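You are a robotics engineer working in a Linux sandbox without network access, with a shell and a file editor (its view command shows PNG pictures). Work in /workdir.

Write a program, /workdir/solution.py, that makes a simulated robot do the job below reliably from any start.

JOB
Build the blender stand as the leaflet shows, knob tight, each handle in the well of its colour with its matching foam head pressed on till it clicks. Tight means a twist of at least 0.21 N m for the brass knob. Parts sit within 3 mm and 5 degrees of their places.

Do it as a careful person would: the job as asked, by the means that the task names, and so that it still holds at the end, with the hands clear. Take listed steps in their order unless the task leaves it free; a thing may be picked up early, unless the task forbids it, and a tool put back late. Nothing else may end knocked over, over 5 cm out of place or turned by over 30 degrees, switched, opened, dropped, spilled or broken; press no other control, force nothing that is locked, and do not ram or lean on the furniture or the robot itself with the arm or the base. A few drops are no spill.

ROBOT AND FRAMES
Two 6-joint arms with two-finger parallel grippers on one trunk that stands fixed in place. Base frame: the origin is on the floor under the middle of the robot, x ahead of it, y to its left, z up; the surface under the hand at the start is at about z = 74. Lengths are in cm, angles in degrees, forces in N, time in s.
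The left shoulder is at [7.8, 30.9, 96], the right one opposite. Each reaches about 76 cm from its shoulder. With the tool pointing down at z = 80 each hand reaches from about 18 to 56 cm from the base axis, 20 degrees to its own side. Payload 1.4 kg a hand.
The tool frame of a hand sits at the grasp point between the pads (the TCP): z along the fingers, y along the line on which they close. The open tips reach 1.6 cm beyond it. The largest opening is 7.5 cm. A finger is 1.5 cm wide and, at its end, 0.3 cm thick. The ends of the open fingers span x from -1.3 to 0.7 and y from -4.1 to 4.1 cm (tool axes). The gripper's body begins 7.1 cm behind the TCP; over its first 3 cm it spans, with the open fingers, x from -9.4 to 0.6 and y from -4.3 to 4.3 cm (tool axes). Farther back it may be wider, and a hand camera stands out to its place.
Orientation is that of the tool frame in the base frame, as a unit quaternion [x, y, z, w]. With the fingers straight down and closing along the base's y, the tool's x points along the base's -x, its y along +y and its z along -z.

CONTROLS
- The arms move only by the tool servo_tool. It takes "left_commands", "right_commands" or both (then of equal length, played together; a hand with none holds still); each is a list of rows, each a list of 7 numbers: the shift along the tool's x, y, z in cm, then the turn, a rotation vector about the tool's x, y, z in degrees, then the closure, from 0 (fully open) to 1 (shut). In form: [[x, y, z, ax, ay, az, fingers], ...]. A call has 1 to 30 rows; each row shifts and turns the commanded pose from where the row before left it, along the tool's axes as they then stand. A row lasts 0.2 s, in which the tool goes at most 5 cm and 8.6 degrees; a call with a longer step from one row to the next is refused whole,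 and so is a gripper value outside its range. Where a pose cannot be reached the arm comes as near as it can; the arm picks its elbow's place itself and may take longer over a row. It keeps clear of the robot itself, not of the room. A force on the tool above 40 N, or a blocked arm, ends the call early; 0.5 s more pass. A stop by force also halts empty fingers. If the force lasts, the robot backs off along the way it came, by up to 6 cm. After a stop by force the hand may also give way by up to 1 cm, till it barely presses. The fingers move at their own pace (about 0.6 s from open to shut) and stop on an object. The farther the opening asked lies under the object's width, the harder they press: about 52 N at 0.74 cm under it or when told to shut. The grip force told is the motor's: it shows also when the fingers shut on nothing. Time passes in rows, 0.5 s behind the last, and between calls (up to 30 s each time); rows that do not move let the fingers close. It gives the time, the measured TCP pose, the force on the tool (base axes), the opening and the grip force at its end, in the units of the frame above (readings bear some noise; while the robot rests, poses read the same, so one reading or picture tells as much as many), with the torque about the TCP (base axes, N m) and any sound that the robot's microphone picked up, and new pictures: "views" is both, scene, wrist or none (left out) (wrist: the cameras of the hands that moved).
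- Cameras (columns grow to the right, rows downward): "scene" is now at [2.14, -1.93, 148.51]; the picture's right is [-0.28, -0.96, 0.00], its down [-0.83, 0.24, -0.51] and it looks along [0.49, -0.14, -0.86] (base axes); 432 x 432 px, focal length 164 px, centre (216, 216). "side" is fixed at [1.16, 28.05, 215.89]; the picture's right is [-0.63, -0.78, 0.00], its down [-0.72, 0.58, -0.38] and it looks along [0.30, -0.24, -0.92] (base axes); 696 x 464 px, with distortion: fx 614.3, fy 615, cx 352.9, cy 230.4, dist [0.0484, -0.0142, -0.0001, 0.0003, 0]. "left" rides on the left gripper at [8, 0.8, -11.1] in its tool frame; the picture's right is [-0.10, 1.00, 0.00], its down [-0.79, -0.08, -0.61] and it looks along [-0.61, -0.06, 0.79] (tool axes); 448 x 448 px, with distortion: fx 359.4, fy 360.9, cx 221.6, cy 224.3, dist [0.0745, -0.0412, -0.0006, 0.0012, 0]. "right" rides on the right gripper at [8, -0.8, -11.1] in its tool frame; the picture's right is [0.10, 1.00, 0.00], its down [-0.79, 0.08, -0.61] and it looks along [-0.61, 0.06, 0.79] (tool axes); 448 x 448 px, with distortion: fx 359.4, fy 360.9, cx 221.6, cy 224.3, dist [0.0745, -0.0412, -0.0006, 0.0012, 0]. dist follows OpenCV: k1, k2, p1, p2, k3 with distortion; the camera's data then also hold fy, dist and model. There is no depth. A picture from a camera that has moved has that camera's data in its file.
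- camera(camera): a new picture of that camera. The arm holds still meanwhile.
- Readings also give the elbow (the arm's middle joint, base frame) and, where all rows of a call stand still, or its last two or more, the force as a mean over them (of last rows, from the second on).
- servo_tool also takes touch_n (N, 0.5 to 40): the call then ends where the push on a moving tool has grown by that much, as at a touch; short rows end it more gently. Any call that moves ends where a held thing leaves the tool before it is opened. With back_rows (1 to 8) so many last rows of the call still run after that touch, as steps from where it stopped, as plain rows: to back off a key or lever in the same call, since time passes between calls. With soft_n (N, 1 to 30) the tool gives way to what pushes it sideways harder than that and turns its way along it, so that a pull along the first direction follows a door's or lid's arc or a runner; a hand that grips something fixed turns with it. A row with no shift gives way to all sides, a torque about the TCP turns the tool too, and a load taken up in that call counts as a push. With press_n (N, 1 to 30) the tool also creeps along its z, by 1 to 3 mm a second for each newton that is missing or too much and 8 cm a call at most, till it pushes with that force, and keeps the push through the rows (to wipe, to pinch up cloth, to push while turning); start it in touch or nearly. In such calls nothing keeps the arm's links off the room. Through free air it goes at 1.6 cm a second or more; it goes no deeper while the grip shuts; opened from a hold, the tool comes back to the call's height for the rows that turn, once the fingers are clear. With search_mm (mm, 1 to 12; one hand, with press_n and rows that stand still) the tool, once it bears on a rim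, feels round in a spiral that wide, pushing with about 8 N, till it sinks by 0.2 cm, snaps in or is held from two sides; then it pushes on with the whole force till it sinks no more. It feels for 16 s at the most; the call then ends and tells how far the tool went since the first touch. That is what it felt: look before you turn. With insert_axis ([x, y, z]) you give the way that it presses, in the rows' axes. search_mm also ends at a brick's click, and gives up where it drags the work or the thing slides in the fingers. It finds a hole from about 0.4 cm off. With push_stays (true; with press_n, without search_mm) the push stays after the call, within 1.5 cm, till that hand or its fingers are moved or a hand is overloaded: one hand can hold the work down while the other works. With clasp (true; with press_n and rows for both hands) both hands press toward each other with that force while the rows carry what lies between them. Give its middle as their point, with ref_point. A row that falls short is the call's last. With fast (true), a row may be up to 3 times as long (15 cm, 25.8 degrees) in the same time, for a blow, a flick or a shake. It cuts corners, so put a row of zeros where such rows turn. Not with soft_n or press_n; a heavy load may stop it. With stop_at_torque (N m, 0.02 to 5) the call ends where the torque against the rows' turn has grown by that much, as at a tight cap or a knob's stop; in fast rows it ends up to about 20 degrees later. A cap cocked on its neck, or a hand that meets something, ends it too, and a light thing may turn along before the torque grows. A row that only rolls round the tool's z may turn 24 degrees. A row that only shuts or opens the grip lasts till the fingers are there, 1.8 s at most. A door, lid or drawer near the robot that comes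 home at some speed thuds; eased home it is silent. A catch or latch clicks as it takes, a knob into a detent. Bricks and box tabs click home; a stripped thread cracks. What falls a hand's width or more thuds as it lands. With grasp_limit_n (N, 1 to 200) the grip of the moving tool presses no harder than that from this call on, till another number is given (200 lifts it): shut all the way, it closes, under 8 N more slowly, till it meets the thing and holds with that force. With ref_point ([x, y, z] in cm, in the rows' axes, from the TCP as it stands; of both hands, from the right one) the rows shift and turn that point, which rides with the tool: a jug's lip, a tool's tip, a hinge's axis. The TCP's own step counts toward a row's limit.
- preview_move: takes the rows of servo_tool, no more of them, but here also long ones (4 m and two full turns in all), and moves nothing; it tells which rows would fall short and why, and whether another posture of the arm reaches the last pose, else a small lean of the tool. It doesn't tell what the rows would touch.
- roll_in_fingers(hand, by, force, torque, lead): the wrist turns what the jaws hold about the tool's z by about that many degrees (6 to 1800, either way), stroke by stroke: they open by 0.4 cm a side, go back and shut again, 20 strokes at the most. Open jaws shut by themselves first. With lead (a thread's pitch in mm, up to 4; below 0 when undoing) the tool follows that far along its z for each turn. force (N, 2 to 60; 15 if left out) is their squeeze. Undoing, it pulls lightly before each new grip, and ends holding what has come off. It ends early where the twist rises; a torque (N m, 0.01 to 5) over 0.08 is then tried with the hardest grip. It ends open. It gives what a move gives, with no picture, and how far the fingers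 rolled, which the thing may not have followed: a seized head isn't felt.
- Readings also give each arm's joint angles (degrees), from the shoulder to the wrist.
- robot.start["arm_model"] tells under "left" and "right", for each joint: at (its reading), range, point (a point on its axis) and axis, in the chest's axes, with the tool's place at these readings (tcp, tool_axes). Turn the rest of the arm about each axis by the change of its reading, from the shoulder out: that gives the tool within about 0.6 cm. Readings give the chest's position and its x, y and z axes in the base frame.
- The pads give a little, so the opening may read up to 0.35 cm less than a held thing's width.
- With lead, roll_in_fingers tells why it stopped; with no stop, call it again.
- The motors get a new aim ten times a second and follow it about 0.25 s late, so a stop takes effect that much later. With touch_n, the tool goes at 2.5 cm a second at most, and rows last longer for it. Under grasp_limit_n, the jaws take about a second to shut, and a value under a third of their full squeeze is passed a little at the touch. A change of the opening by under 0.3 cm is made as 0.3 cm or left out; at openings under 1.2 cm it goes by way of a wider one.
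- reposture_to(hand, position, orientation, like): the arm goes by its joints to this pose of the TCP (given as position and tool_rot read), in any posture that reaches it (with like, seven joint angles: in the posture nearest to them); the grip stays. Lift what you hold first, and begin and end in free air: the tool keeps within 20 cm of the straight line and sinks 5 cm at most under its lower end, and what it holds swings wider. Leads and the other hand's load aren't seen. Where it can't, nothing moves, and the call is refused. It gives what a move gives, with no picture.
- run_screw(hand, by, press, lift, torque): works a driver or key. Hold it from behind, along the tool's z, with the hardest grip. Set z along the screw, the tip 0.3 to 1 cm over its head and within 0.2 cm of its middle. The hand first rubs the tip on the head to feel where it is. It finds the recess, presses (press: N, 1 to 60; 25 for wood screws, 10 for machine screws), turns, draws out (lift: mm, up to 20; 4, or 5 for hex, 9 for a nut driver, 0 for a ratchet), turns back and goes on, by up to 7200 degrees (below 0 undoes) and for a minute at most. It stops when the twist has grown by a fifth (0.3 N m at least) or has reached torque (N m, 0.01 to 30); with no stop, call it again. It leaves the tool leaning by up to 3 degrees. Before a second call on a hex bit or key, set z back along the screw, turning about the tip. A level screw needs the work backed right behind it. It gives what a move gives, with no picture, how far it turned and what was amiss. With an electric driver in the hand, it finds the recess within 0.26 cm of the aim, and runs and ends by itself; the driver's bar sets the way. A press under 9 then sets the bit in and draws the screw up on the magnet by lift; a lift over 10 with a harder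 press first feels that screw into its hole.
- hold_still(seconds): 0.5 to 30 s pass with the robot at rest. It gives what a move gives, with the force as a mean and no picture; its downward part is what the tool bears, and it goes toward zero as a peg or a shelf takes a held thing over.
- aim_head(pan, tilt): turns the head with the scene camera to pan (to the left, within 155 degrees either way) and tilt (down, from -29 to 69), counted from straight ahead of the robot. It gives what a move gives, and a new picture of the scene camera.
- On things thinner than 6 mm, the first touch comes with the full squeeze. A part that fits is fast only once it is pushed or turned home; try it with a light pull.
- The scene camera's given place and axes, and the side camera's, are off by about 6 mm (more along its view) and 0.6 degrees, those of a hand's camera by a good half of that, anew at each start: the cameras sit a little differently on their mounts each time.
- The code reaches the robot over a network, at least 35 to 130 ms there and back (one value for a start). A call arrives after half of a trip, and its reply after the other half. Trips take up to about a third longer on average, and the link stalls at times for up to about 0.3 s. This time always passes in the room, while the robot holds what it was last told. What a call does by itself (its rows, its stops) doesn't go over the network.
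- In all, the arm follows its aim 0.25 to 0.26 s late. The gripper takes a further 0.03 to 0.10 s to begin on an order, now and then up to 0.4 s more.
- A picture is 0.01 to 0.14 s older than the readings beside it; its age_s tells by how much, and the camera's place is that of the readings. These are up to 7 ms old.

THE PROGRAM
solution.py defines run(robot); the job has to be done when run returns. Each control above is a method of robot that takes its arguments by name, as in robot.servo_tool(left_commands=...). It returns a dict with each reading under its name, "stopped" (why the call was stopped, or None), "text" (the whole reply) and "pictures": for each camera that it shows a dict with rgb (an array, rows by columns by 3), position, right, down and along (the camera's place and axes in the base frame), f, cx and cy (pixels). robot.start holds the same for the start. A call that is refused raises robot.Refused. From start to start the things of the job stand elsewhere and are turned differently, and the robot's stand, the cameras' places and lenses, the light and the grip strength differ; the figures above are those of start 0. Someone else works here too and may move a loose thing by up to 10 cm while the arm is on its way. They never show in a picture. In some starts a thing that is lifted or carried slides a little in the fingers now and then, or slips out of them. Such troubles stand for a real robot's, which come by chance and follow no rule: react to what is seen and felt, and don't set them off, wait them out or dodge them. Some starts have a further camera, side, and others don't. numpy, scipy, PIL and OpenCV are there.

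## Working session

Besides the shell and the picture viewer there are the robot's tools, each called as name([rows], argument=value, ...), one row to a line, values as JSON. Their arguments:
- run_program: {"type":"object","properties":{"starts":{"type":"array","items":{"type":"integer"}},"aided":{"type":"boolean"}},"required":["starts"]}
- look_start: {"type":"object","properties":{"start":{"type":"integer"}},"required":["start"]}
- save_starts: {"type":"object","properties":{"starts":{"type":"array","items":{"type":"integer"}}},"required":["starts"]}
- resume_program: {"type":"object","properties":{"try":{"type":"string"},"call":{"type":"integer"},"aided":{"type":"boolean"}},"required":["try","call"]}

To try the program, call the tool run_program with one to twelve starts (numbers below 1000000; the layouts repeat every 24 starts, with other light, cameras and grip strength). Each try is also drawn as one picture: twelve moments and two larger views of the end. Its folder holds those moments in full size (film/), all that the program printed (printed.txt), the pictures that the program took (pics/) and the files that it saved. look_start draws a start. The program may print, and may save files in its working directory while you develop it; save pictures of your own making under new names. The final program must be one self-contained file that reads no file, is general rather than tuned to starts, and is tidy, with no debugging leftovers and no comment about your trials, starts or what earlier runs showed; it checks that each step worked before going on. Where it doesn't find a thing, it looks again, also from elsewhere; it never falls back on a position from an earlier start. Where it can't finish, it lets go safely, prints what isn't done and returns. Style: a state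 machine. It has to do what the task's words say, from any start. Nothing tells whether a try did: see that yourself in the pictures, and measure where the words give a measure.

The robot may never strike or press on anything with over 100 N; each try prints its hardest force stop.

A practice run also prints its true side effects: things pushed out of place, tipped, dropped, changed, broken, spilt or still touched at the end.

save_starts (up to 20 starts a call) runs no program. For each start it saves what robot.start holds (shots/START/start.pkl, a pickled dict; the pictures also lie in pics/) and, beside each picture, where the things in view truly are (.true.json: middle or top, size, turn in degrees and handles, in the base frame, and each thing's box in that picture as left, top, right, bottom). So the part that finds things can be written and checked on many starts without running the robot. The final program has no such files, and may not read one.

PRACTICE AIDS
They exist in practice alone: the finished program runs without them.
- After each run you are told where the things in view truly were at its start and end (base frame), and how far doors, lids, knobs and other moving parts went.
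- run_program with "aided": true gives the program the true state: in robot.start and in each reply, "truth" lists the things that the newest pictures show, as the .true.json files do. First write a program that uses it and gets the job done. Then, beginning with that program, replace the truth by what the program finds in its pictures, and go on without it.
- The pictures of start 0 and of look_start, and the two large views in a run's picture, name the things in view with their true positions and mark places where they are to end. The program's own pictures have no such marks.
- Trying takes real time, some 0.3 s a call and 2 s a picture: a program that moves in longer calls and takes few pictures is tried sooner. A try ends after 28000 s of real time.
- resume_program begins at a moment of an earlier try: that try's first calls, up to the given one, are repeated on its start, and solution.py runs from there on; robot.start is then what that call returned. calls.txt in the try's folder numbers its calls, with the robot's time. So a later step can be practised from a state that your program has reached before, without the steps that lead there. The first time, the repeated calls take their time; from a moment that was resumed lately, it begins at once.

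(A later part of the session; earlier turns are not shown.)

```bash
cd /workdir && cat src/i_plan.py
```

```text
# ---------------------------------------------------------------------------------------------- planning

TRAVEL_HEIGHT = 85.5  # above everything that stands loose on the table
SIGHT_ANGLE = 19.0  # from the tool's axis to the middle of what its camera sees past the fingers
GRID_STEP = 5
GRID = np.arange(-180.0, 180.0, GRID_STEP)
GRIPS = pose(rotation=attitude(GRID[None], GRID[:, None])) @ pose(-PAD)  # by tilt and yaw, about the pads' point
PICK_ROOM, RELEASE_ROOM, PICK_RISE = 1.8, 0.9, 5.0
RAKE = 4.5  # how far a part that is out of reach is drawn nearer
DETOUR = 6.0  # the cost of setting a part down and taking it anew
# pose is the part's; grip and aligned lie in its frame: the tool's pose, and its own once the fingers have shut
Pick = namedtuple("Pick", "cost arm pose grip aligned opening")


def excess(value, scale):
    return (np.maximum(value, 0) / scale) ** 2


def hidden(hiders, point, eyes, grow=0.3):
    """From which of some places a point is hidden."""
    return np.any([shape.hides(place, point, eyes, grow) for shape, place in hiders] + [np.zeros(len(eyes), bool)], 0)


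class Planner:
    """Chooses grips, viewpoints and ways that keep clear of what is on the table."""

    def __init__(self, rig, bench):
        self.rig, self.bench = rig, bench

    def room(self, arm, angles, skip=()):
        """The room that an arm has at each of some joint angles, and the height of its lowest point."""
        other = self.rig.other(arm)
        centres, radii = arm.body(angles)
        room = np.minimum(self.bench.clearance(centres, radii, skip), arm.own_room(angles, arm.balls()))
        for theirs, sizes in map(other.body, [other.angles, *other.claims]):
            apart = cdist(centres.reshape(-1, 3), theirs).reshape(len(centres), len(radii), -1) - radii[:, None] - sizes
            apart -= np.where((radii[:, None] == LINK) & (sizes == LINK), 4, 1.5)
            room = np.minimum(room, apart.min((1, 2)))
        return room, (centres[..., 2] - radii).min(1)

    def exits(self, arm, tool):
        """Straight ways from a pose up into free air, each with its cost."""
        home, out = -arm.outward(tool[:3, 3]), []
        least = min(1.0, arm.kinematics.solve(tool)[1] - 0.3)
        for rise, back in itertools.product((0, 3, 6, 9, 13, 17), (0, 4, 10)):
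            angles, margin = arm.line(tool, shifted(tool, rise * Z + back * home))
            if margin > min(least, -0.6):
                room, lowest = self.room(arm, angles)
                if room.min() > min(room[0] - 0.2, 1.0) and room[-1] > 1.2:
                    cost = rise + 1.5 * back + 4 * max(TRAVEL_HEIGHT - lowest[-1], 0) + 15 * (margin < least)
                    out.append((cost, angles, lowest[-1]))
        return out

    def departures(self, arm):
        """The same from where an arm is. If it is hemmed in, it goes straight up as far as it can."""
        lines = [arm.line(arm.tool, shifted(arm.tool, rise * Z)) for rise in (12, 9, 6, 3, 1)]
        angles = max(lines, key=lambda line: min(line[1], -0.6))[0]
        return self.exits(arm, arm.tool) or [(0, angles, self.room(arm, angles)[1][-1])]

    def route(self, arm, goal):
        """Three stretches of joint angles to a pose: up, across and down."""
        pairs = sorted(itertools.product(self.departures(arm), self.exits(arm, goal)),
                       key=lambda pair: pair[0][0] + pair[1][0])
        high = arm.kinematics.solve(pose([34, 18 * SIDE[arm.hand], 102], attitude(-15 * SIDE[arm.hand], 25)))[0]
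        for via in ([], [high]):
            for (_, up, first), (_, down, last) in pairs[:10] + pairs[10::6]:
                across = arm.spread([up[-1], *via, down[-1]], 1.5, 4)
                room, lowest = self.room(arm, across)
                if room.min() > min(room[0] - 0.1, 1.2) and lowest.min() > min(first, last, TRAVEL_HEIGHT) - 0.7:
                    return up, across, down[::-1]
        raise Trouble(f"no free way for the {arm.hand} arm")

    def viewpoints(self, arm, point, distance, slope, yaw_cost=lambda yaws: 0, hiders=(), also=()):
        """Tool poses from which an arm's camera sees a point, the best first, each with its cost.

        The slope is that of the line of sight from straight down. Points named by also had better be unhidden too.
        """
        yaws, slopes, distances = (a.ravel() for a in np.meshgrid(
            np.arange(-150.0, 151, 7.5), np.arange(0.0, 81, 5), distance + np.array([-3, 0, 3, 6, 10, 15, 22])))
        rotations = attitude(yaws, slopes - SIGHT_ANGLE)
        reach = arm.mount[:3, 3] + distances[:, None] * (about(Y, -SIGHT_ANGLE) @ Z)
        tools = pose(point - (rotations @ reach[..., None])[..., 0], rotations)
        angles, margins = arm.kinematics.solve(tools)
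        costs = (((slopes - slope) / 12) ** 2 + ((distances - distance) / 5) ** 2 + yaw_cost(yaws)
                 + excess(12 - margins, 8) + (angles[:, 4] / 70) ** 2 + (angles[:, 5] / 90) ** 2)
        order = np.flatnonzero(margins > 3)
        order, out = order[np.argsort(costs[order])], []
        for first in range(0, len(order), 120):
            batch = order[first:first + 120]
            room, lowest = self.room(arm, angles[batch])
            eyes = (tools[batch] @ arm.mount)[:, :3, 3]
            extra = 10 * hidden(hiders, point, eyes) + sum(2 * hidden(hiders, spot, eyes) for spot in also)
            out += [(cost, tools[i]) for i, cost, ok in
                    zip(batch, costs[batch] + extra, (room > 2.2) & (lowest > TRAVEL_HEIGHT - 3)) if ok]
            if out and min(cost for cost, _ in out) < costs[batch[-1]]:
                break
        return sorted(out, key=lambda option: option[0])

    def hold_costs(self, arm, tools, opening, rise, skip):
        """What it costs to come down by rise into each of some tool poses; infinite where it can't be done."""
        angles, margins = arm.kinematics.solve(tools)
        margins = np.minimum(margins, arm.kinematics.solve(shifted(tools, rise * Z))[1])
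        costs, ok = np.full(margins.shape, np.inf), (margins > 1) & (tools[..., 2, 2] < 0.05)
        if ok.any():
            balls = hand_balls(opening)
            room = self.bench.clearance(apply(tools[ok], balls[:, :3]), balls[:, 3], skip)
            room = np.minimum(room, arm.own_room(angles[ok], balls) - 1)
            tilts = np.degrees(np.arccos(-tools[ok][:, 2, 2].clip(-1, 1)))
            costs[ok] = np.where(room > 0, excess(0.9 - room, 0.35) + excess(14 - margins[ok], 7)
                                 + excess(abs(tilts - 22) - 8, 25) + (angles[ok][:, 4] / 45) ** 2
                                 + (angles[ok][:, 5] / 75) ** 2, np.inf)
        return costs

    def pick_costs(self, arm, part, tools, opening):
        """The same for tool poses that take a part, which the hand's camera had better see before."""
        skip = (part.name, *part.mates) if self.bench.over_seat(part, part.pose) else (part.name,)
        costs = self.hold_costs(arm, tools, opening, PICK_RISE, skip)
        ok = costs < 4 * DETOUR
        if ok.any():
            eyes = (tools[ok] @ arm.mount)[:, :3, 3] + PICK_RISE * Z
            costs[ok] += 2.5 * hidden(self.bench.hiders((*skip, "post")), apply(part.pose, part.grip * Z), eyes, 0.5)
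        return costs

    def seat_costs(self, arm, part, tools):
        """The same for tool poses that hold a part in its seat, whose mouth the hand's camera had better see."""
        drops, skip = part.drop(tools[..., 2, 2]), (part.name, *part.mates)
        costs = excess(drops, 1.5) + self.hold_costs(arm, shifted(tools, drops[..., None] * Z), part.width + RELEASE_ROOM,
                                                     part.entry + 1, skip)
        ok = costs < 3 * DETOUR
        if part.kind in ("handle", "head") and ok.any():
            mouth, eyes = self.bench.seat(part)[:3, 3] + part.entry * Z, (tools[ok] @ arm.mount)[:, :3, 3] + part.entry * Z
            near = [(other.shape, other.pose) for other in self.bench.parts.values()
                    if other.seated and other.name not in (*skip, "disc", "spacer")]
            slopes, tilts = np.degrees(np.arccos([unit(eyes - mouth)[:, 2], -tools[ok][:, 2, 2].clip(-1, 1)]))
            costs[ok] += 1.5 * hidden(near, mouth, eyes, 0.6)
            costs[ok] += (excess(50 - slopes, 8) + excess(tilts - 42, 5)) * (part.kind == "head")
        return costs

    def seat_table(self, arm, part):
        """The cost of seating a part for each grip on it."""
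        table = self.seat_costs(arm, part, self.bench.seat(part) @ pose(part.grip * Z) @ GRIPS)
        if part.square:
            return np.tile(table.reshape(len(GRID), 4, -1).min(1), 4)
        return table.min(1, keepdims=True) + 0 * GRID

    def free_spots(self, part):
        """Some free places on the mat in easy reach."""
        points = self.bench.level(MAT_TOP + 0.5)[::3, ::3].reshape(-1, 3)
        points = points[self.bench.within_mat(points) > part.radius + 1.5]
        rooms = self.bench.clearance(points[:, None], np.zeros(1), (part.name,), False)
        spots = []
        for middle in ([33, 0], [33, 17], [33, -17]):
            costs = np.linalg.norm(points[:, :2] - middle, axis=1) + 3 * np.maximum(part.radius + 5 - rooms, 0)
            for _ in range(3):
                for spot in spots:
                    costs[np.linalg.norm(points - spot, axis=1) < 4.5] = np.inf
                costs[rooms < part.radius + 1] = np.inf
                if np.isfinite(costs.min()):
                    spots.append(points[costs.argmin()])
        return [np.r_[spot[:2], MAT_TOP] for spot in spots]

    def detours(self, part):
        """For each arm the ways to set a part down, as (spot, slope of its axis, costs by grip tilt and yaw)."""
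        arms, out = self.rig.arms, {arm: [] for arm in self.rig.arms}
        onward = {arm: self.seat_table(arm, part).min(1) for arm in arms}
        spots = self.free_spots(part)
        standing, lying = (DETOUR + 4, DETOUR + 1) if part.kind == "handle" else (DETOUR, 2 * DETOUR)

        def tables(spot, height):
            return {arm: self.hold_costs(arm, pose(spot + height * Z) @ GRIPS, part.width + PICK_ROOM, PICK_RISE,
                                         (part.name,)) for arm in arms}

        def sloped(table, slope):
            return np.roll(table, slope // GRID_STEP, 0)

        for spot in spots:
            table = tables(spot, part.grip)
            after = standing + min((table[arm].min(1) + onward[arm]).min() for arm in arms)
            for arm, lean in itertools.product(arms, range(-part.lean, part.lean + 1, GRID_STEP)):
                out[arm].append((spot, lean, sloped(table[arm], lean) + after + (lean / 10) ** 2))
        if part.name == "disc":
            return out
        onward = {arm: np.min([onward[arm]] + [costs.min(1) for _, _, costs in out[arm]], 0) for arm in arms}
        for spot in spots[::2]:
            table = tables(spot, part.radius)
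            after = lying + np.min([np.roll((sloped(table[arm], slope) + onward[arm][:, None]).min(0), half)
                                    for arm in arms for slope, half in ((90, 0), (-90, len(GRID) // 2))], 0)
            for arm, slope in itertools.product(arms, (80, 90, 100, -80, -90, -100)):
                out[arm].append((spot, slope, sloped(table[arm], slope) + np.roll(after, (slope < 0) * len(GRID) // 2)
                                 + (abs(slope) != 90)))
        return out

    def takes(self, part):
        """The ways to take a part, each with tables of grips and costs. Shutting fingers turn a lying tube their way."""
        skews = (0, -20, 20, -40, 40) if part.reversible and slope_of(part.pose) > 60 else (0,)
        for arm, stance, skew in itertools.product(self.rig.arms, part.stances(), skews):
            aligned = inverse(stance) @ pose(part.middle, about(Z, skew)) @ pose(-part.middle) @ stance
            grips = aligned @ pose(part.grip * Z) @ GRIPS
            opening = abs(about(Z, skew)[0, :2]) @ [part.width, part.height] + PICK_ROOM
            costs = self.pick_costs(arm, part, stance @ grips, opening) + abs(skew) / 5
            yield Pick(costs, arm, stance, grips, aligned, opening)

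    def pick(self, part, aside=False):
        """The best way to take a part, or None: so that it can be seated at once, or else set down for a better grip."""
        takes = list(self.takes(part))

        def best(onward):
            totals, take = min(((take.cost + onward[take.arm], take) for take in takes), key=lambda pair: pair[0].min())
            return take._replace(cost=totals.min(), grip=take.grip.reshape(-1, 4, 4)[totals.argmin()])

        choice = best({arm: self.seat_table(arm, part) if part.keyed and not aside else np.inf for arm in self.rig.arms})
        if choice.cost > DETOUR + 3:
            onward = {arm: np.min([np.full(len(GRID), np.inf)] + [table.min(1) for _, _, table in ways], 0)[:, None]
                      for arm, ways in self.detours(part).items()}
            choice = min(choice, best(onward), key=lambda option: option.cost)
        return choice if np.isfinite(choice.cost) else None

    def rake(self, part):
        """The best way to lay the side of a finger on a part, its tip well behind the top, and draw it nearer, or None."""
        options, top = [], np.r_[part.middle[:2], part.pose[2, 3] + part.depth(-part.pose[:3, 2])]
        for arm in self.rig.arms:
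            outward = arm.outward(top)
            yaws, tilts, rolls, beyond = (a.ravel() for a in np.meshgrid(
                heading(outward) + np.arange(-30, 31, 10), np.arange(30, 71, 2.5), (-90, 90), (1.0, 1.3, 1.6)))
            tips = top + beyond[:, None] * (about(Z, yaws) @ X)
            tools = pose(tips, attitude(yaws, tilts) @ about(Z, rolls)) @ pose(-FINGERTIP)
            costs = 10 * (1.6 - beyond) + sum(
                self.hold_costs(arm, shifted(tools, -back * outward - 0.5 * Z), 0, PICK_RISE, (part.name,))
                for back in (0, RAKE / 2, RAKE))
            options.append(Pick(costs.min(), arm, part.pose, inverse(part.pose) @ tools[costs.argmin()], pose(), 0))
        choice = min(options, key=lambda option: option.cost)
        return choice if np.isfinite(choice.cost) else None

    def pick_if(self, part, changes):
        """The best way to take a part if some others had other poses."""
        poses = {other: other.pose for other in changes}
        try:
            for other, place in changes.items():
                other.pose = place
            return self.pick(part)
        finally:
            for other, place in poses.items():
                other.pose = place

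    def blocker(self, part):
        """The loose part that has to be moved before another can be taken, or None."""
        options = []
        for other in self.bench.parts.values():
            if other is not part and other.pose is not None and not other.seated:
                freed = np.linalg.norm(other.middle - part.middle) < 16 and self.pick_if(part, {other: None})
                taken = freed and self.pick(other, True)
                if taken:
                    options.append((freed.cost + taken.cost, other))
        return min(options, key=lambda option: option[0])[1] if options else None

    def shut_in(self, part):
        """Whether the growing stand will be so much in the way of a part that it is better moved now."""
        if part.pose is None or self.bench.local(part.middle)[0] < 0:
            return False
        others = [other for other in self.bench.parts.values() if other is not part]
        stand = {other: self.bench.seat(other) for other in others if other.step <= part.step}
        later = self.pick_if(part, stand)
        if later and later.cost < DETOUR + 3:
            return False
        now = self.pick(part, True)
        if now is None:
            return later is None and self.pick_if(part, {**dict.fromkeys(others), **stand}) is None
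        return later is None or later.cost > now.cost + 3

    def put(self, arm, aside=False):
        """Where to take the part in a hand: its pose there, and whether that is its seat."""
        part, held = arm.load
        places = self.bench.seat(part) @ pose(rotation=about(Z, GRID[::90 // GRID_STEP] if part.square else GRID))
        costs = self.seat_costs(arm, part, places @ inverse(held))
        best = costs.min() if part.keyed and not aside else np.inf, places[costs.argmin()], True
        if best[0] > DETOUR + 2:
            tilt = math.degrees(math.atan2(-held[0, 2], -held[2, 2]))
            row = round((tilt + 180) / GRID_STEP) % len(GRID)
            spin = about(Z, -heading(held[1, :3]) + 90)
            for spot, slope, table in self.detours(part)[arm]:
                if table[row].min() < best[0]:
                    rotation = about(Z, GRID[table[row].argmin()]) @ about(Y, slope) @ spin
                    foot = spot - rotation[:, 2] * [1, 1, 0] * part.grip + part.depth(rotation[:, 2]) * Z
                    best = table[row].min(), pose(foot, rotation), False
        if not np.isfinite(best[0]):
            raise Trouble(f"no way to put the {part.name} down")
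        return best[1:]
```

```bash
cd /workdir && cat src/a_geom.py; cat dev/an.py dev/pecks.py dev/ed.py
```

```text
"""Builds the blender stand: spacer, disc, sleeve and knob on the post, then the handles, then their foam heads.

Lengths are in cm and angles in degrees. Poses are 4 x 4 matrices in the robot's base frame.
"""
import copy
import itertools
import math
from collections import Counter, namedtuple

import cv2
import numpy as np
from scipy.optimize import least_squares, minimize
from scipy.spatial import ConvexHull
from scipy.spatial.distance import cdist
from scipy.spatial.transform import Rotation

# ---------------------------------------------------------------------------------------------- geometry

X, Y, Z = np.eye(3)


def unit(v):
    v = np.asarray(v, float)
    return v / np.maximum(np.linalg.norm(v, axis=-1, keepdims=True), 1e-12)


def turn(vector):
    """Rotation matrices for rotation vectors in degrees."""
    v = np.radians(np.asarray(vector, float))
    angle = np.linalg.norm(v, axis=-1)[..., None, None]
    x, y, z = np.moveaxis(unit(v), -1, 0)
    k = np.stack([0 * x, -z, y, z, 0 * x, -x, -y, x, 0 * x], -1).reshape(v.shape[:-1] + (3, 3))
    return np.eye(3) + np.sin(angle) * k + (1 - np.cos(angle)) * (k @ k)


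def about(axis, angle):
    return turn(np.asarray(angle, float)[..., None] * axis)


def turn_of(matrix):
    return np.degrees(Rotation.from_matrix(matrix).as_rotvec())


def angle_between(a, b):
    return math.degrees(math.atan2(np.linalg.norm(np.cross(a, b)), np.dot(a, b)))


def swing(a, b):
    """The smallest rotation that takes direction a to direction b."""
    axis = np.cross(a, b)
    if np.linalg.norm(axis) < 1e-9:
        axis = np.cross(a, X if abs(unit(a)[0]) < 0.9 else Y)
    return about(unit(axis), angle_between(a, b))


def pose(position=(0, 0, 0), rotation=np.eye(3)):
    position, rotation = np.asarray(position, float), np.asarray(rotation, float)
    out = np.zeros(np.broadcast_shapes(position.shape[:-1], rotation.shape[:-2]) + (4, 4))
    out[..., :3, :3], out[..., :3, 3], out[..., 3, 3] = rotation, position, 1
    return out


def inverse(t):
    rotation = np.swapaxes(t[..., :3, :3], -1, -2)
    return pose(-(rotation @ t[..., :3, 3:])[..., 0], rotation)


def apply(t, points):
    return np.asarray(points, float) @ np.swapaxes(t[..., :3, :3], -1, -2) + (
        t[..., None, :3, 3] if t.ndim > 2 else t[:3, 3])


def shifted(t, shift):
    out = np.array(t)
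    out[..., :3, 3] += shift
    return out


def nudged(t, step):
    """The pose after a shift and a turn along its own axes."""
    return t @ pose(step[:3], turn(step[3:6]))


def step_to(a, b):
    d = inverse(a) @ b
    return np.r_[d[:3, 3], turn_of(d[:3, :3])]


def heading(v):
    return math.degrees(math.atan2(v[1], v[0]))


def slope_of(place):
    return angle_between(place[:3, 2], Z)


def wrap(angle, period=360.0):
    return (angle + period / 2) % period - period / 2


def from_edge(aside, above):
    """The distance from a block, given the distances from its side and from its top; negative within it."""
    return np.hypot(np.maximum(aside, 0), np.maximum(above, 0)) + np.minimum(np.maximum(aside, above), 0)


def nearest_rotation(matrix):
    u, _, v = np.linalg.svd(matrix)
    return u @ v


DOWN = np.diag([-1.0, 1.0, -1.0])


def attitude(yaw, tilt):
    """Tool orientation: facing toward yaw, the fingers tilted forward from straight down."""
    return about(Z, yaw) @ about(Y, -np.asarray(tilt, float)) @ DOWN


# ---------------------------------------------------------------------------------------------- kinematics

HANDS = ("left", "right")
SIDE = {"left": 1.0, "right": -1.0}
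SHOULDER_OFFSET, UPPER_ARM, FOREARM, WRIST_DROP = 2.0, 26.4, np.array([24.5, 6.0]), 7.4
WRIST_IN_TOOL = np.array([-4.4, 0.0, -16.63])


class Kinematics:
    """One arm. Its six angles are counted alike for both arms: yaw, three pitches, side bend and roll."""

    def __init__(self, hand, model):
        self.root = np.array([6.0, 30.0 * SIDE[hand], 96.0])
        self.sign = np.array([-SIDE[hand], 1, 1, 1, -SIDE[hand], -SIDE[hand]])
        self.limits = np.sort([self.from_reading(end) for end in np.transpose(model["range"])], axis=0)

    def from_reading(self, angles):
        return (np.array(angles, float)[[0, 1, 3, 4, 5, 6]] - [0, 0, 0, 0, 90, 0]) * self.sign

    def chain(self, q):
        """The tool's pose, and a point and the axis of each joint."""
        q = np.asarray(q, float)
        r1 = about(Z, q[..., 0])
        r2 = r1 @ about(Y, q[..., 1])
        r3 = r2 @ about(Y, q[..., 2] - 90)
        r4 = r3 @ about(Y, q[..., 3] - 90)
        r5 = r4 @ about(X, -q[..., 4])
        r6 = r5 @ about(Z, -q[..., 5]) @ DOWN
        shoulder = self.root + r1 @ (SHOULDER_OFFSET * X)
        elbow = shoulder + r2 @ (UPPER_ARM * Z)
        bend = elbow + r3 @ (FOREARM[0] * X + FOREARM[1] * Z)
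        wrist = bend - r4 @ (WRIST_DROP * Z)
        points = np.stack([self.root + 0 * shoulder, shoulder, elbow, bend, wrist, wrist], -2)
        axes = np.stack([r1 @ Z, r1 @ Y, r1 @ Y, r1 @ Y, -r4 @ X, -r5 @ Z], -2)
        return pose(wrist - r6 @ WRIST_IN_TOOL, r6), points, axes

    def forward(self, q):
        return self.chain(q)[0]

    def slopes(self, q, tip=(0, 0, 0)):
        """The tool's pose, and how a point of it shifts and how it turns for a degree of each joint."""
        tool, points, axes = self.chain(q)
        return tool, np.c_[np.radians(np.cross(axes, apply(tool, tip) - points)), axes].T

    def sharpened(self, q, position, rotation):
        """Joint angles from their rounded readings and the rounded pose of the tool."""
        tool, slopes = self.slopes(q)
        weights = np.repeat([10.0, 0.8], 3)
        misses = np.r_[position - tool[:3, 3], turn_of(rotation @ tool[:3, :3].T)] * weights
        return q + np.linalg.lstsq(np.r_[slopes * weights[:, None], np.eye(6)], np.r_[misses, np.zeros(6)], None)[0]

    def solve(self, tool):
        """Joint angles for tool poses, and their margin: degrees from the joints' ends, or the like from full reach."""
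        wrist = tool[..., :3, 3] + tool[..., :3, :3] @ WRIST_IN_TOOL - self.root
        yaw = np.degrees(np.arctan2(wrist[..., 1], wrist[..., 0]))
        m = about(Z, -yaw) @ tool[..., :3, :3] @ DOWN
        pitch = np.arctan2(m[..., 0, 2], m[..., 2, 2])
        side = np.degrees(np.arcsin(np.clip(m[..., 1, 2], -1, 1)))
        roll = -np.degrees(np.arctan2(m[..., 1, 0], m[..., 1, 1]))
        out = np.hypot(wrist[..., 0], wrist[..., 1]) + WRIST_DROP * np.sin(pitch) - SHOULDER_OFFSET
        up = wrist[..., 2] + WRIST_DROP * np.cos(pitch)
        forearm = np.linalg.norm(FOREARM)
        cosine = (out ** 2 + up ** 2 - UPPER_ARM ** 2 - forearm ** 2) / (2 * UPPER_ARM * forearm)
        fold = np.arccos(np.clip(cosine, -1, 1))
        lift = np.degrees(np.arctan2(out, up) - np.arctan2(forearm * np.sin(fold), UPPER_ARM + forearm * np.cos(fold)))
        elbow = np.degrees(fold + math.atan2(FOREARM[1], FOREARM[0]))
        q = np.stack([yaw, lift, elbow, np.degrees(pitch) + 180 - lift - elbow, side, roll], -1)
        reserve = UPPER_ARM + forearm - np.hypot(out, up)
        return q, np.minimum(np.minimum(q - self.limits[0], self.limits[1] - q).min(-1), 4 * (reserve - 0.45))

    def nearest(self, tools, tip):
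        """The same, with the tool leaning outward about a tip by as little as brings it within reach."""
        tips = apply(tools, [tip])[:, 0]
        rotations = about(unit(np.cross(tips - self.root, Z)), np.arange(0, 15, 0.5)[:, None]) @ tools[:, :3, :3]
        angles, margins = self.solve(pose(tips - rotations @ tip, rotations))
        best = np.minimum(margins, -0.5).argmax(0), np.arange(len(tools))
        return angles[best], margins[best]
"""an.py RUN: records the belief at each anchored() call -> /workdir/an/RUN.pkl ; load(run) gives the cases"""
from replay import *
import lib
G=vars(lib)
def belief(b): return dict(frame=b.frame,plate=b.plate,mat=b.mat,leaflet=b.leaflet,racks=[p for _,p in b.racks],clutter=b.clutter,parts={n:(p.pose,p.keyed,p.seated,p.fast) for n,p in b.parts.items()})
def record(run):
    out=[]; old=Scout.anchored; oldlook=Rig.look
    def look(s,*arms):
        vs=oldlook(s,*arms)
        for a,v in zip(arms,vs): v.src=(DEV['n'],a.hand,a.tool,a.gap,s.other(a).tool,s.other(a).gap)
        return vs
    Rig.look=look
    def anchored(s,views,point,hiders=()):
        j=DEV['job']; b=belief(s.bench); b['clutter']=None
        rec=dict(n=DEV['n'],b=b,views=[(v.src,v.pose.copy(),v.gain) for v in views],point=point,part=j.part.name,held=[p for _,p in hiders],
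                 arm=j.arm.hand if j.arm else None,caller=sys._getframe(1).f_code.co_name,place=j.fitter.place if j.fitter else None)
        r=old(s,views,point,hiders); rec['after']=[v.pose.copy() for v in views]; rec['slack']=list(r[1]); rec['plate']=s.bench.plate; out.append(rec); return r
    Scout.anchored=anchored
    job=replay('/workdir/runs/'+run,10**9,10**9,quiet=True)
    os.makedirs('/workdir/an',exist_ok=True); pickle.dump((out,belief(job.bench),[(a.offsets,a.mount,a.gain) for a in job.rig.arms]),open('/workdir/an/%s.pkl'%run,'wb')); print(run,len(out),DEV['n'])
class Cases:
    def __init__(s,run):
        s.run=run; s.recs,s.end,s.cal=pickle.load(open('/workdir/an/%s.pkl'%run,'rb')); s.R=Replay('/workdir/runs/'+run)
    def bench(s,rec):
        d=rec['b']; b=Bench(d['frame']); b.plate,b.mat,b.leaflet,b.clutter=d['plate'],d['mat'],d['leaflet'],s.end['clutter']; b.racks=[(RACK,p) for p in d['racks']]
        for n,v in d['parts'].items(): p=b.parts[n]; p.pose,p.keyed,p.seated,p.fast=v
        return b
    def views(s,rec):
        out=[]
        for (n,hand,tool,gap,otool,ogap),T,gain in rec['views']:
            v=View(s.R.get(n)['pictures'][hand],gain); v.pose=T.copy(); v.hand=hand; v.tool=tool
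            v.hands=hand_shapes(tool,gap,False)+hand_shapes(otool,ogap,True); v.cover(v.hands); out.append(v)
        return out
    def at(s,n): return [r for r in s.recs if r['n']==n][0]
if __name__=='__main__':
    for run in sys.argv[1:]: record(run)
import re,glob,sys
for r in sorted(glob.glob('/workdir/runs/'+sys.argv[1]+'*')):
    cur=None; out=[]; rise=None; tilt=None; sl=''; hand=''
    for l in open(r+'/log.txt'):
        m=re.search(r'-- (\w+) (.+)',l)
        if m: cur=m.group(2).strip()
        m=re.search(r'put True.*tilt (\S+)',l)
        if m: tilt=float(m.group(1))
        m=re.search(r'pick (\w)',l)
        if m: hand=m.group(1)
        m=re.search(r'sight: change.*\[([^\]]*)\]$',l.strip())
        if m: sl='U' if '4.00' in m.group(1) else ''
        m=re.search(r'rise (\S+)',l)
        if m: rise=float(m.group(1))
        m=re.search(r'^ *(\d+) +PECK (\d+)',l)
        if m:
            if out and out[-1][0]==cur: out[-1][2].append('%.1f%s'%(rise,sl))
            else: out.append([cur,'@%s %s t%.0f'%(m.group(1),hand,tilt),['%.1f%s'%(rise,sl)]])
    print(r[-2:],'; '.join('%s %s %s'%(a,b,','.join(c)) for a,b,c in out))
def edit(p,*pairs):
    p='/workdir/src/'+p; s=open(p).read()
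    for a,b in zip(pairs[::2],pairs[1::2]):
        if isinstance(a,tuple):
            assert s.count(a[0])==1,(p,s.count(a[0]),a); i=s.index(a[0]); j=s.index(a[1],i+1) if a[1] else len(s); s=s[:i]+b+s[j:]
        else:
            assert s.count(a)==1,(p,s.count(a),a); s=s.replace(a,b)
    open(p,'w').write(s)
```

```bash
cd /workdir && grep -n "PRINT" runs/022_start80/log.txt | head -30; python3 dev/pecks.py 022
```

```text
663: 960 PRINT Trouble: the teal head or the stand has shifted.
697: 986 PRINT Trouble: the teal head isn't in the hand as it should be.
720:1011 PRINT Trouble: the blue head isn't where it was.
850:1141 PRINT Trouble: the purple head isn't in the hand as it should be.
1268:1657 PRINT Not done: teal handle, teal head.
77 orange head @1085 l t29 0.6; pink head @1132 r t17 0.9
78 sleeve @195 l t41 3.9; knob @248 r t35 1.1; teal head @957 r t39 0.7; yellow head @1084 r t27 0.9,0.8,0.7,0.7; purple head @1164 l t33 0.7,0.6,0.6,0.6,0.6,0.5,0.5,0.4; red head @1381 r t26 0.8
79 purple head @1066 l t28 0.9; yellow head @1114 r t20 1.0; red head @1272 r t15 0.7
80 orange head @1284 r t28 0.7
81 knob @265 l t30 1.1,0.9,1.0,1.0,1.0,1.0,1.0,1.0; teal head @917 l t31 0.5,0.6; blue head @979 l t28 0.8,0.7; purple head @1085 l t34 0.8; pink head @1177 r t29 0.6; orange head @1226 l t23 0.7,0.7
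85 sleeve @194 l t41 3.9; teal handle @457 r t19 0.4; green handle @515 r t28 0.5,0.4,0.4,0.6; yellow handle @739 r t29 0.5; purple handle @798 r t21 0.4; orange handle @857 r t29 0.5; purple head @1185 l t22 0.8,0.9
87 disc @143 r t35 6.2U; purple head @1183 l t27 0.6
90 pink handle @987 l t27 4.6; teal handle @1140 r t22 4.5U,4.4U,4.4U; teal head @1259 r t22 0.6; blue head @1595 r t27 0.6
91 sleeve @224 l t41 4.1,4.0; purple head @1051 r t28 0.9,0.6,0.7,0.7; red head @1257 r t25 0.9
92 green handle @598 r t54 4.4; teal head @958 l t33 0.6,0.5,0.6,0.6; red head @1278 r t19 0.7,0.8
93 blue head @1003 l t25 0.8,0.8; purple head @1158 r t19 0.7; orange head @1342 r t26 0.9
95 disc @144 r t15 6.5U; orange handle @746 r t21 4.3,4.0,4.2,4.1; teal head @960 r t17 0.6,0.6,1.0; yellow head @1138 r t19 0.9; orange head @1220 l t24 0.6
```

```bash
cd /workdir && cat lg.sh dev/rp.py dev/replay.py dev/tail.py build.py; cat dev/heads.py
```

```text
#!/bin/bash
# lg.sh RUN first last [all]
awk -v a=$2 -v b=$3 '$1>=a && $1<=b' runs/$1/log.txt | grep -v "TEXT None \[stops so far[^]]*\]$" | if [ -z "$4" ]; then grep -v "^ *[0-9]* *to \|-- \|^ *[0-9]* found"; else cat; fi | cut -c1-${W:-190}
from replay import *
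import lib
a=sys.argv; replay('/workdir/runs/'+a[1],int(a[2]),int(a[3]),a[4].split(',') if len(a)>4 else None,quiet=True)
"""replay.py RUN [first last]: runs the current source on a recorded try; draws the fits of calls first..last into v/show.png"""
from lib import *
import lib
class End(BaseException): pass
class Replay:
    class Refused(Exception): pass
    def __init__(s,run,last=10**9):
        s.run=run; s.L=pickle.load(open(run+'/log.pkl','rb')); s.num=dict(zip([i for i,l in enumerate(s.L) if l[2]['pictures']],sorted({int(os.path.basename(f).split('_')[0]) for f in glob.glob(run+'/pics/*.png')}))); s.i=0; s.last=last; s.start=s.get(0)
    def get(s,i):
        r=dict(s.L[i][2]); r['pictures']={c:dict(p,rgb=cv2.imread('%s/pics/%03d_%s.png'%(s.run,s.num[i],c))[...,::-1].copy()) for c,p in r['pictures'].items()}
        return r
    def __getattr__(s,name):
        def call(**kw):
            if name=='reposture_to' and s.i+1<len(s.L) and s.L[s.i+1][0]!=name: return s.get(s.i)
            s.i+=1
            if s.i>=len(s.L) or s.i>s.last: raise End()
            n,k,_=s.L[s.i]
            if n!=name or set(k)!=set(kw): print('DIVERGED at',s.i); raise End()
            DEV['n']=s.i; return s.get(s.i)
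        return call
def overlay(view,shape,place,others=(),half=3.2,size=330):
    c=apply(place,np.mean([p.middle for p in shape.pieces],0)); half=max(half,max(p.radius+np.linalg.norm(apply(place,p.middle)-c) for p in shape.pieces)*1.15)
    px=view.project(c); k=size/2/(half*view.focal[0]/np.linalg.norm(c-view.eye))
    M=np.array([[-k,0,size/2+k*px[0]],[0,-k,size/2+k*px[1]]])
    im=cv2.warpAffine(np.clip(view.rgb*getattr(view,"gain",1),0,255).astype(np.uint8)[...,::-1].copy(),M,(size,size),flags=cv2.INTER_CUBIC)
    for sh,pl,col in [(s,p,(0,255,255)) for s,p in others]+[(shape,place,(255,0,255))]:
        for pts,_,_,_ in sh.marks(view,pl,view.hands+[(s,p) for s,p in list(others)+[(shape,place)] if s is not sh]):
            for q in view.project(apply(pl,pts))@M[:,:2].T+M[:,2]: cv2.circle(im,tuple(np.rint(q).astype(int).tolist()),1,col,-1)
    return im
def replay(run,first=0,last=10**9,tags=None,quiet=False,out='/workdir/v/show.png',cols=5):
    ims=[]
    def sh(tag,views,shape,place,others):
        if DEV['n']>=first and (tags is None or tag in tags):
            for v in views:
                im=overlay(v,shape,place,others); cv2.putText(im,'%d %s'%(DEV['n'],tag),(3,14),0,.5,(0,0,255),2); ims.append(im)
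    DEV['show']=sh; job=Job(Replay(run,last)); DEV['job']=job
    g=vars(lib); old=g['log']; g['log']=lambda *a: old(*a) if DEV['n']>=first and not quiet else None
    try: job.run()
    except End: pass
    g['log']=old
    if ims: mont(ims[:30],cols,out)
    return job
if __name__=='__main__':
    a=sys.argv; replay('/workdir/runs/'+a[1],int(a[2]) if len(a)>2 else 0,int(a[3]) if len(a)>3 else 10**9,a[4].split(',') if len(a)>4 else None,quiet=True)


import pickle, os, re, time, traceback
np.set_printoptions(precision=2, suppress=True, linewidth=200)
DEV = {"n": 0, "t0": time.process_time(), "show": None}
def _f(a):
    if isinstance(a, (float, np.floating)): return "%.2f" % a
    if isinstance(a, (list, tuple)): return "[" + " ".join(_f(x) for x in a) + "]"
    if isinstance(a, np.ndarray): return "[" + " ".join(_f(float(x)) for x in a.ravel()) + "]"
    return str(a)
def log(*a):
    if DEV.get("file"): print("%4d" % DEV["n"], *map(_f, a), file=DEV["file"], flush=True)
    else: print("%4d" % DEV["n"], *map(_f, a))
def show(tag, views, shape, place, others=()):
    if DEV["show"]: DEV["show"](tag, views, shape, place, others)
class Recorder:
    def __init__(s, robot):
        s.robot, s.start, s.Refused, s.log = robot, robot.start, robot.Refused, []
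        s.keep("start", {}, robot.start)
    def keep(s, name, kw, r):
        r = dict(r); r["pictures"] = {c: {k: v for k, v in p.items() if k != "rgb"} for c, p in (r.get("pictures") or {}).items()}
        s.log.append((name, kw, r))
    def __getattr__(s, name):
        def call(**kw):
            r = getattr(s.robot, name)(**kw); DEV["n"] += 1; s.keep(name, kw, r)
            extra = [l for l in r["text"].split("\n") if not re.match(r"(t:|left|right|chest|head pan|stops so far)", l)]
            if extra or r["stopped"]: log("   TEXT", r["stopped"], extra)
            return r
        return call
def run(robot):
    rec = Recorder(robot); DEV["file"] = open("log.txt", "w")
    import builtins; globals()["print"] = lambda *a, **k: builtins.print(*a, **k) if k else log("PRINT", *a)
    try:
        job = Job(rec); DEV["job"] = job; job.run()
    except Exception:
        log("CRASH", traceback.format_exc()); builtins.print("CRASH")
    finally:
        log("cpu", time.process_time() - DEV["t0"], "sim", rec.log[-1][2]["t"])
        pickle.dump(rec.log, open("log.pkl", "wb"))
import sys,glob,re
# build.py final | build.py dev [extra python lines...]
src=''.join(open(f).read() for f in sorted(glob.glob('/workdir/src/*.py')))
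if sys.argv[1]=='final': out=''.join(l for l in src.splitlines(True) if not l.rstrip().endswith('# dev'))
else: out=src+'\nSKIP,STOP,LAX=(),None,False\n'+open('/workdir/dev/tail.py').read()+'\n'+'\n'.join(open(a).read() if a.endswith('.py') else a for a in sys.argv[2:])+'\n'
compile(out,'solution.py','exec'); open('/workdir/solution.py','w').write(out); print(len(out.splitlines()),'lines')
import sys,re,glob
# heads.py RUN... : per press attempt one line
import numpy as np
def vec(l,k=0): return np.array([float(x) for x in re.findall(r'\[([^\]]*)\]',l)[k].split()])
for run in sys.argv[1:]:
    on=False; print('==',run)
    for l in open('/workdir/runs/%s/log.txt'%run):
        w=l.split()
        if len(w)<2: continue
        if w[1]=='put': ang=vec(l,1); tilt=float(w[-1]); yaw=ang[0]*(1 if hand=='left' else 1)
        if w[1]=='pick': hand=w[2]
        if w[1]=='--':
            if on: print(line)
            on=w[2]=='press_on'
            if on: line='%4s %-7s %s t%.0f '%(w[0],w[3],hand[0],tilt); c,s=np.cos(np.radians(yaw)),np.sin(np.radians(yaw)); R=np.array([[c,s],[-s,c]])
        if not on: continue
        if w[1]=='PECK': print(line); line='      P%s          '%w[2]; up=True
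        if w[1]=='to' and float(w[2])<1.0:
            d=R@vec(l)[:2]; F=vec(l,1); line+=' %.1f(%+.0f,%+.0f|%.0f)'%(float(w[-1]),d[0]*10,d[1]*10,F[2])
        if w[1]=='press':
            d=R@vec(l)[:2]; F=vec(l,1); line+=' p%s:%.2f(%+.0f,%+.0f|%.0f)'%(w[2],float(w[-1]),d[0]*10,d[1]*10,F[2])
        if 'heard' in l: line+=' '+re.search(r'heard: ([^\]]*)',l).group(1).split()[0].upper()
        if w[1]=='sight:': line+=' S'+str(vec(l)[:5].round(1)).replace('  ',' ')
```

```bash
cd /workdir && W=170 ./lg.sh 022_start80 925 1012 all | head -90
```

```text
 925    to 1.00 [-0.05 0.01 0.03 -0.17 -0.01 -0.21] F [-0.21 -0.29 2.61] T [0.08 0.05 0.07] rise 1.04
 926    to 0.80 [0.01 -0.04 -0.08 -0.06 0.16 -0.26] F [-6.67 4.25 0.47] T [0.03 0.06 -0.01] rise 0.71
 927    to 0.56 [-0.02 -0.11 0.07 -0.05 0.17 -0.30] F [-0.74 0.56 2.98] T [0.05 0.08 -0.01] rise 0.64
 928    to 0.31 [-0.09 -0.00 -0.05 -0.04 0.19 -0.20] F [2.09 -1.18 2.13] T [0.03 0.10 0.00] rise 0.27
 929    to 0.07 [-0.07 0.03 -0.01 -0.12 0.10 -0.18] F [1.85 -1.48 2.22] T [0.08 0.06 0.05] rise 0.07
 930    to -0.17 [-0.03 -0.05 0.09 -0.10 0.06 -0.27] F [-2.75 1.47 2.16] T [0.03 0.09 -0.01] rise -0.07
 931    to -0.29 [-0.05 0.02 0.04 -0.08 0.16 -0.18] F [-5.50 3.51 1.16] T [0.02 0.11 0.04] rise -0.25
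 932    to -0.50 [0.05 -0.06 0.21 -0.10 -0.05 -0.28] F [-0.46 -0.32 4.91] T [0.05 0.11 0.01] rise -0.23
 932 -- release red handle
 934 -- check red handle
 935 check red handle [0.06 0.03 -0.11] slope 0.90 yaw -24.75 share 0.76 94 sz 0.01 [0.10 0.10]
 935 -- choose red handle
 935 -- locate teal head
 940 inspect teal head [40.18 -20.00 75.07] slope 9.87 yaw -3.32 share 0.75 135 like 0.90 [8.71 8.71 8.75 9.87 38.80 140.99 162.99] [1.63 1.63 1.63 1.64 1.51 1.16 1.18]
 940 -- plan teal head
 940 -- approach teal head
 940 pick right cost 10.94 angles [29.40 29.79 154.53 -53.37 34.72 34.42] tilt 57.40
 943 hover [-0.08 0.22 -0.21] share 0.88 80
 943 -- descend teal head
 947 -- grasp teal head
 949 grasp: miss [0.05 0.02 0.04 -0.11 0.07 -0.16] gap 2.58 of 2.79 force [-0.56 0.05 3.40] moved [0.00 0.02 -0.01 -0.04 -0.01 0.05] sag [-0.25 0.51 -0.23 -0.34 0.09 -0.2
 950 -- heft teal head
 951 held [-0.09 0.00 -0.06 -1.39 3.58 0.12] share 0.82 31 gap 2.58
 951 -- carry teal head
 951 put True [66.82 -2.60 83.94] slope 0.00 angles [28.00 62.12 52.06 15.01 18.60 17.57] tilt 53.21
 952 -- align teal head
 952 observer -66.30 [-13.29 23.03 4.69]
 954    to 2.31 [-0.09 0.01 -0.09 -0.26 0.56 0.20] F [-8.82 -4.58 1.18] T [-0.03 0.06 -0.04] rise 2.22
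 955    to 2.05 [-0.11 -0.01 -0.25 -0.13 0.47 0.29] F [5.86 3.43 1.23] T [-0.08 0.07 -0.03] rise 1.80
 956   handle [0.09 0.07 -0.15 0.61 0.58] 0.96 47
 956   slid? [-0.17 0.04 0.25 -2.10 -7.71 -0.33] 0.00 0 was 0.00 0
 956   slid? [-0.05 -0.32 -0.12 -0.79 0.95 0.03] 0.93 27 was 0.00 0
 956   sight: change [-0.05 -0.32 -0.12 -0.79 0.95 0.03] share 0.93 27 at [-0.28 -0.25 1.81 -0.92 1.42 0.31] [0.10 0.10]
 957    to 1.59 [-0.15 0.10 -0.19 -0.05 0.45 -0.02] F [8.44 4.13 -1.41] T [-0.11 0.12 0.05] rise 1.40
 958    to 1.37 [-0.02 0.02 -0.05 0.01 0.09 -0.10] F [4.51 2.41 0.14] T [-0.09 0.11 0.01] rise 1.32
 959    to 1.15 [-0.09 -0.10 -0.38 0.06 0.09 -0.13] F [7.71 4.59 0.32] T [-0.10 0.10 -0.01] rise 0.77
 960   handle [0.09 0.07 -0.14 0.50 0.87] 1.00 38
 960   sight: change [0.01 -0.22 -0.05 -2.27 2.31 0.53] share 0.86 43 at [-0.12 -0.31 0.71 -2.21 2.41 0.40] [0.10 0.10]
 960 PRINT Trouble: the teal head or the stand has shifted.
 960 -- recover teal head
 961 -- heft teal head
 962 held [0.07 0.38 0.18 -0.13 0.12 0.15] share 0.80 12 gap 2.58
 962 -- carry teal head
 962 put True [66.82 -2.60 83.94] slope 0.00 angles [27.62 58.92 60.31 6.80 17.30 19.91] tilt 55.84
 964 -- align teal head
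 964 observer -64.53 [-13.04 22.59 6.99]
 966    to 2.33 [-0.06 0.04 0.01 0.06 -0.05 0.05] F [0.15 0.71 0.70] T [-0.18 0.11 0.00] rise 2.34
 967    to 2.05 [0.10 -0.08 0.35 0.21 -0.43 -0.01] F [-2.23 -0.56 2.43] T [-0.10 0.05 -0.03] rise 2.41
 968   handle [0.08 0.08 -0.14 0.32 0.11] 0.87 40
 968   sight: change [-0.10 -0.14 0.04 -1.09 -0.92 -0.20] share 0.95 36 at [-0.08 -0.22 2.57 -0.89 -1.34 -0.21] [0.10 0.10]
 969    to 2.29 [0.22 -0.07 0.39 0.08 -0.46 -0.19] F [-11.78 -5.64 -0.15] T [-0.01 -0.09 0.00] rise 2.67
 970    to 2.00 [-0.02 0.05 0.02 0.05 -0.04 -0.12] F [0.82 0.82 2.77] T [-0.11 0.09 -0.02] rise 2.04
 971    to 1.72 [-0.07 0.02 0.07 0.08 -0.07 -0.13] F [2.48 1.25 2.21] T [-0.08 0.11 0.02] rise 1.80
 972    to 1.43 [-0.03 0.07 0.16 0.11 -0.20 -0.13] F [-0.02 -0.36 3.18] T [-0.08 0.09 0.02] rise 1.62
 973    to 1.15 [0.01 -0.06 0.04 0.07 -0.09 -0.22] F [-4.96 -2.40 1.89] T [-0.12 0.13 0.00] rise 1.19
 974   handle [0.08 0.08 -0.14 0.59 0.41] 0.93 39
 974   sight: change [0.03 -0.23 -0.08 0.98 1.21 0.08] share 0.90 37 at [0.03 -0.24 1.10 1.06 1.12 -0.14] [0.10 0.10]
 974 -- press_on teal head
 975    to 0.95 [0.01 -0.15 -0.13 -0.09 -0.08 0.08] F [11.13 5.70 -1.18] T [0.05 0.16 0.05] rise 0.82
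 976    to 0.64 [0.09 -0.01 0.15 -0.19 -0.30 0.15] F [-10.11 -6.04 0.18] T [0.07 0.03 0.01] rise 0.79
 977    to 0.47 [0.14 -0.07 0.12 -0.23 -0.77 -0.00] F [3.02 1.45 2.44] T [0.06 0.09 0.00] rise 0.60
 978    to 0.29 [0.14 -0.10 0.28 -0.25 -0.63 -0.07] F [-3.36 -1.97 2.17] T [0.00 0.05 0.01] rise 0.58
 979    to 0.12 [0.24 -0.07 0.33 -0.20 -0.87 -0.13] F [-3.88 -2.41 4.17] T [-0.03 0.14 0.02] rise 0.49
 980    to -0.05 [0.31 -0.15 0.44 -0.27 -0.84 -0.28] F [-11.03 -6.25 3.86] T [0.08 0.01 -0.01] rise 0.43
 981    to -0.23 [0.32 -0.11 0.48 -0.49 -0.86 -0.47] F [-12.63 -6.23 6.53] T [-0.01 0.09 -0.01] rise 0.35
 982    press 4 [0.26 -0.14 0.00 -0.40 -1.14 -0.43] F [3.63 2.01 8.60] gap 2.58 rise 0.15
 983    press 8 [0.19 -0.11 -0.22 -0.46 -0.38 -0.35] F [-8.86 -4.67 10.39] gap 2.58 rise -0.04
 984    press 12 [0.13 0.02 -0.38 -0.32 -0.27 -0.33] F [-3.93 -2.29 13.97] gap 2.58 rise -0.11
 985   stand sought 0.47 64 [1.00 3.46] [[0.15 20 [3.55 -10.59 0.01 -0.00 -0.00 3.24]]]
 985   handle [0.09 0.08 -0.09 -0.36 1.68] 0.64 7
 985   slid? [1.25 -0.33 -0.12 -10.70 -38.27 -4.57] 0.00 0 was 0.00 0
 985   slid? [0.83 -0.16 -0.63 -6.42 -22.96 -2.74] 0.00 0 was 0.00 0
 986 PRINT Trouble: the teal head isn't in the hand as it should be.
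 986 -- recover teal head
 987 -- carry teal head
 987 put False [47.54 5.32 74.93] slope 5.00 angles [38.97 46.50 106.07 -23.54 -4.48 4.79] tilt 51.12
 989 -- set_down teal head
 990    to 3.32 [-0.08 0.02 -0.14 0.12 0.44 0.04] F [-1.34 -0.75 3.31] T [-0.07 0.05 -0.08] rise 3.22
 991    to 2.79 [0.00 0.04 -0.08 0.08 0.38 0.10] F [-2.61 -2.22 3.11] T [-0.08 0.09 -0.09] rise 2.73
 992    to 2.26 [0.04 0.09 0.02 0.03 0.12 0.18] F [-0.26 0.22 3.38] T [-0.08 0.07 -0.04] rise 2.30
 993    to 1.73 [0.01 0.02 0.08 0.08 0.15 0.10] F [-2.15 -1.05 3.38] T [-0.11 0.07 -0.04] rise 1.84
 994    to 1.20 [-0.02 -0.05 0.03 0.12 0.13 0.09] F [-0.92 0.03 3.42] T [-0.06 0.10 -0.08] rise 1.27
 995    to 1.00 [-0.03 -0.03 -0.02 0.13 0.14 0.10] F [-0.84 -0.31 3.37] T [-0.04 0.06 -0.08] rise 1.01
 996    to 0.72 [-0.02 0.02 0.08 0.15 0.11 0.14] F [-1.10 -0.81 3.29] T [-0.08 0.10 -0.06] rise 0.83
 997    to 0.45 [0.05 0.03 0.02 -0.01 -0.34 0.17] F [-0.58 -0.44 3.23] T [-0.07 0.06 -0.03] rise 0.50
 998    to 0.18 [0.00 0.01 -0.05 0.04 -0.23 0.14] F [-2.46 -1.93 3.21] T [-0.07 0.10 -0.06] rise 0.16
 999    to -0.09 [0.05 -0.01 0.19 0.02 -0.29 0.14] F [-6.94 -5.24 5.95] T [-0.06 0.10 -0.08] rise 0.19
1000    to -0.36 [0.12 0.06 0.38 -0.06 -0.47 0.25] F [-9.77 -7.52 11.80] T [-0.16 0.03 -0.15] rise 0.23
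1002 -- choose teal head
1002 -- locate blue head
```

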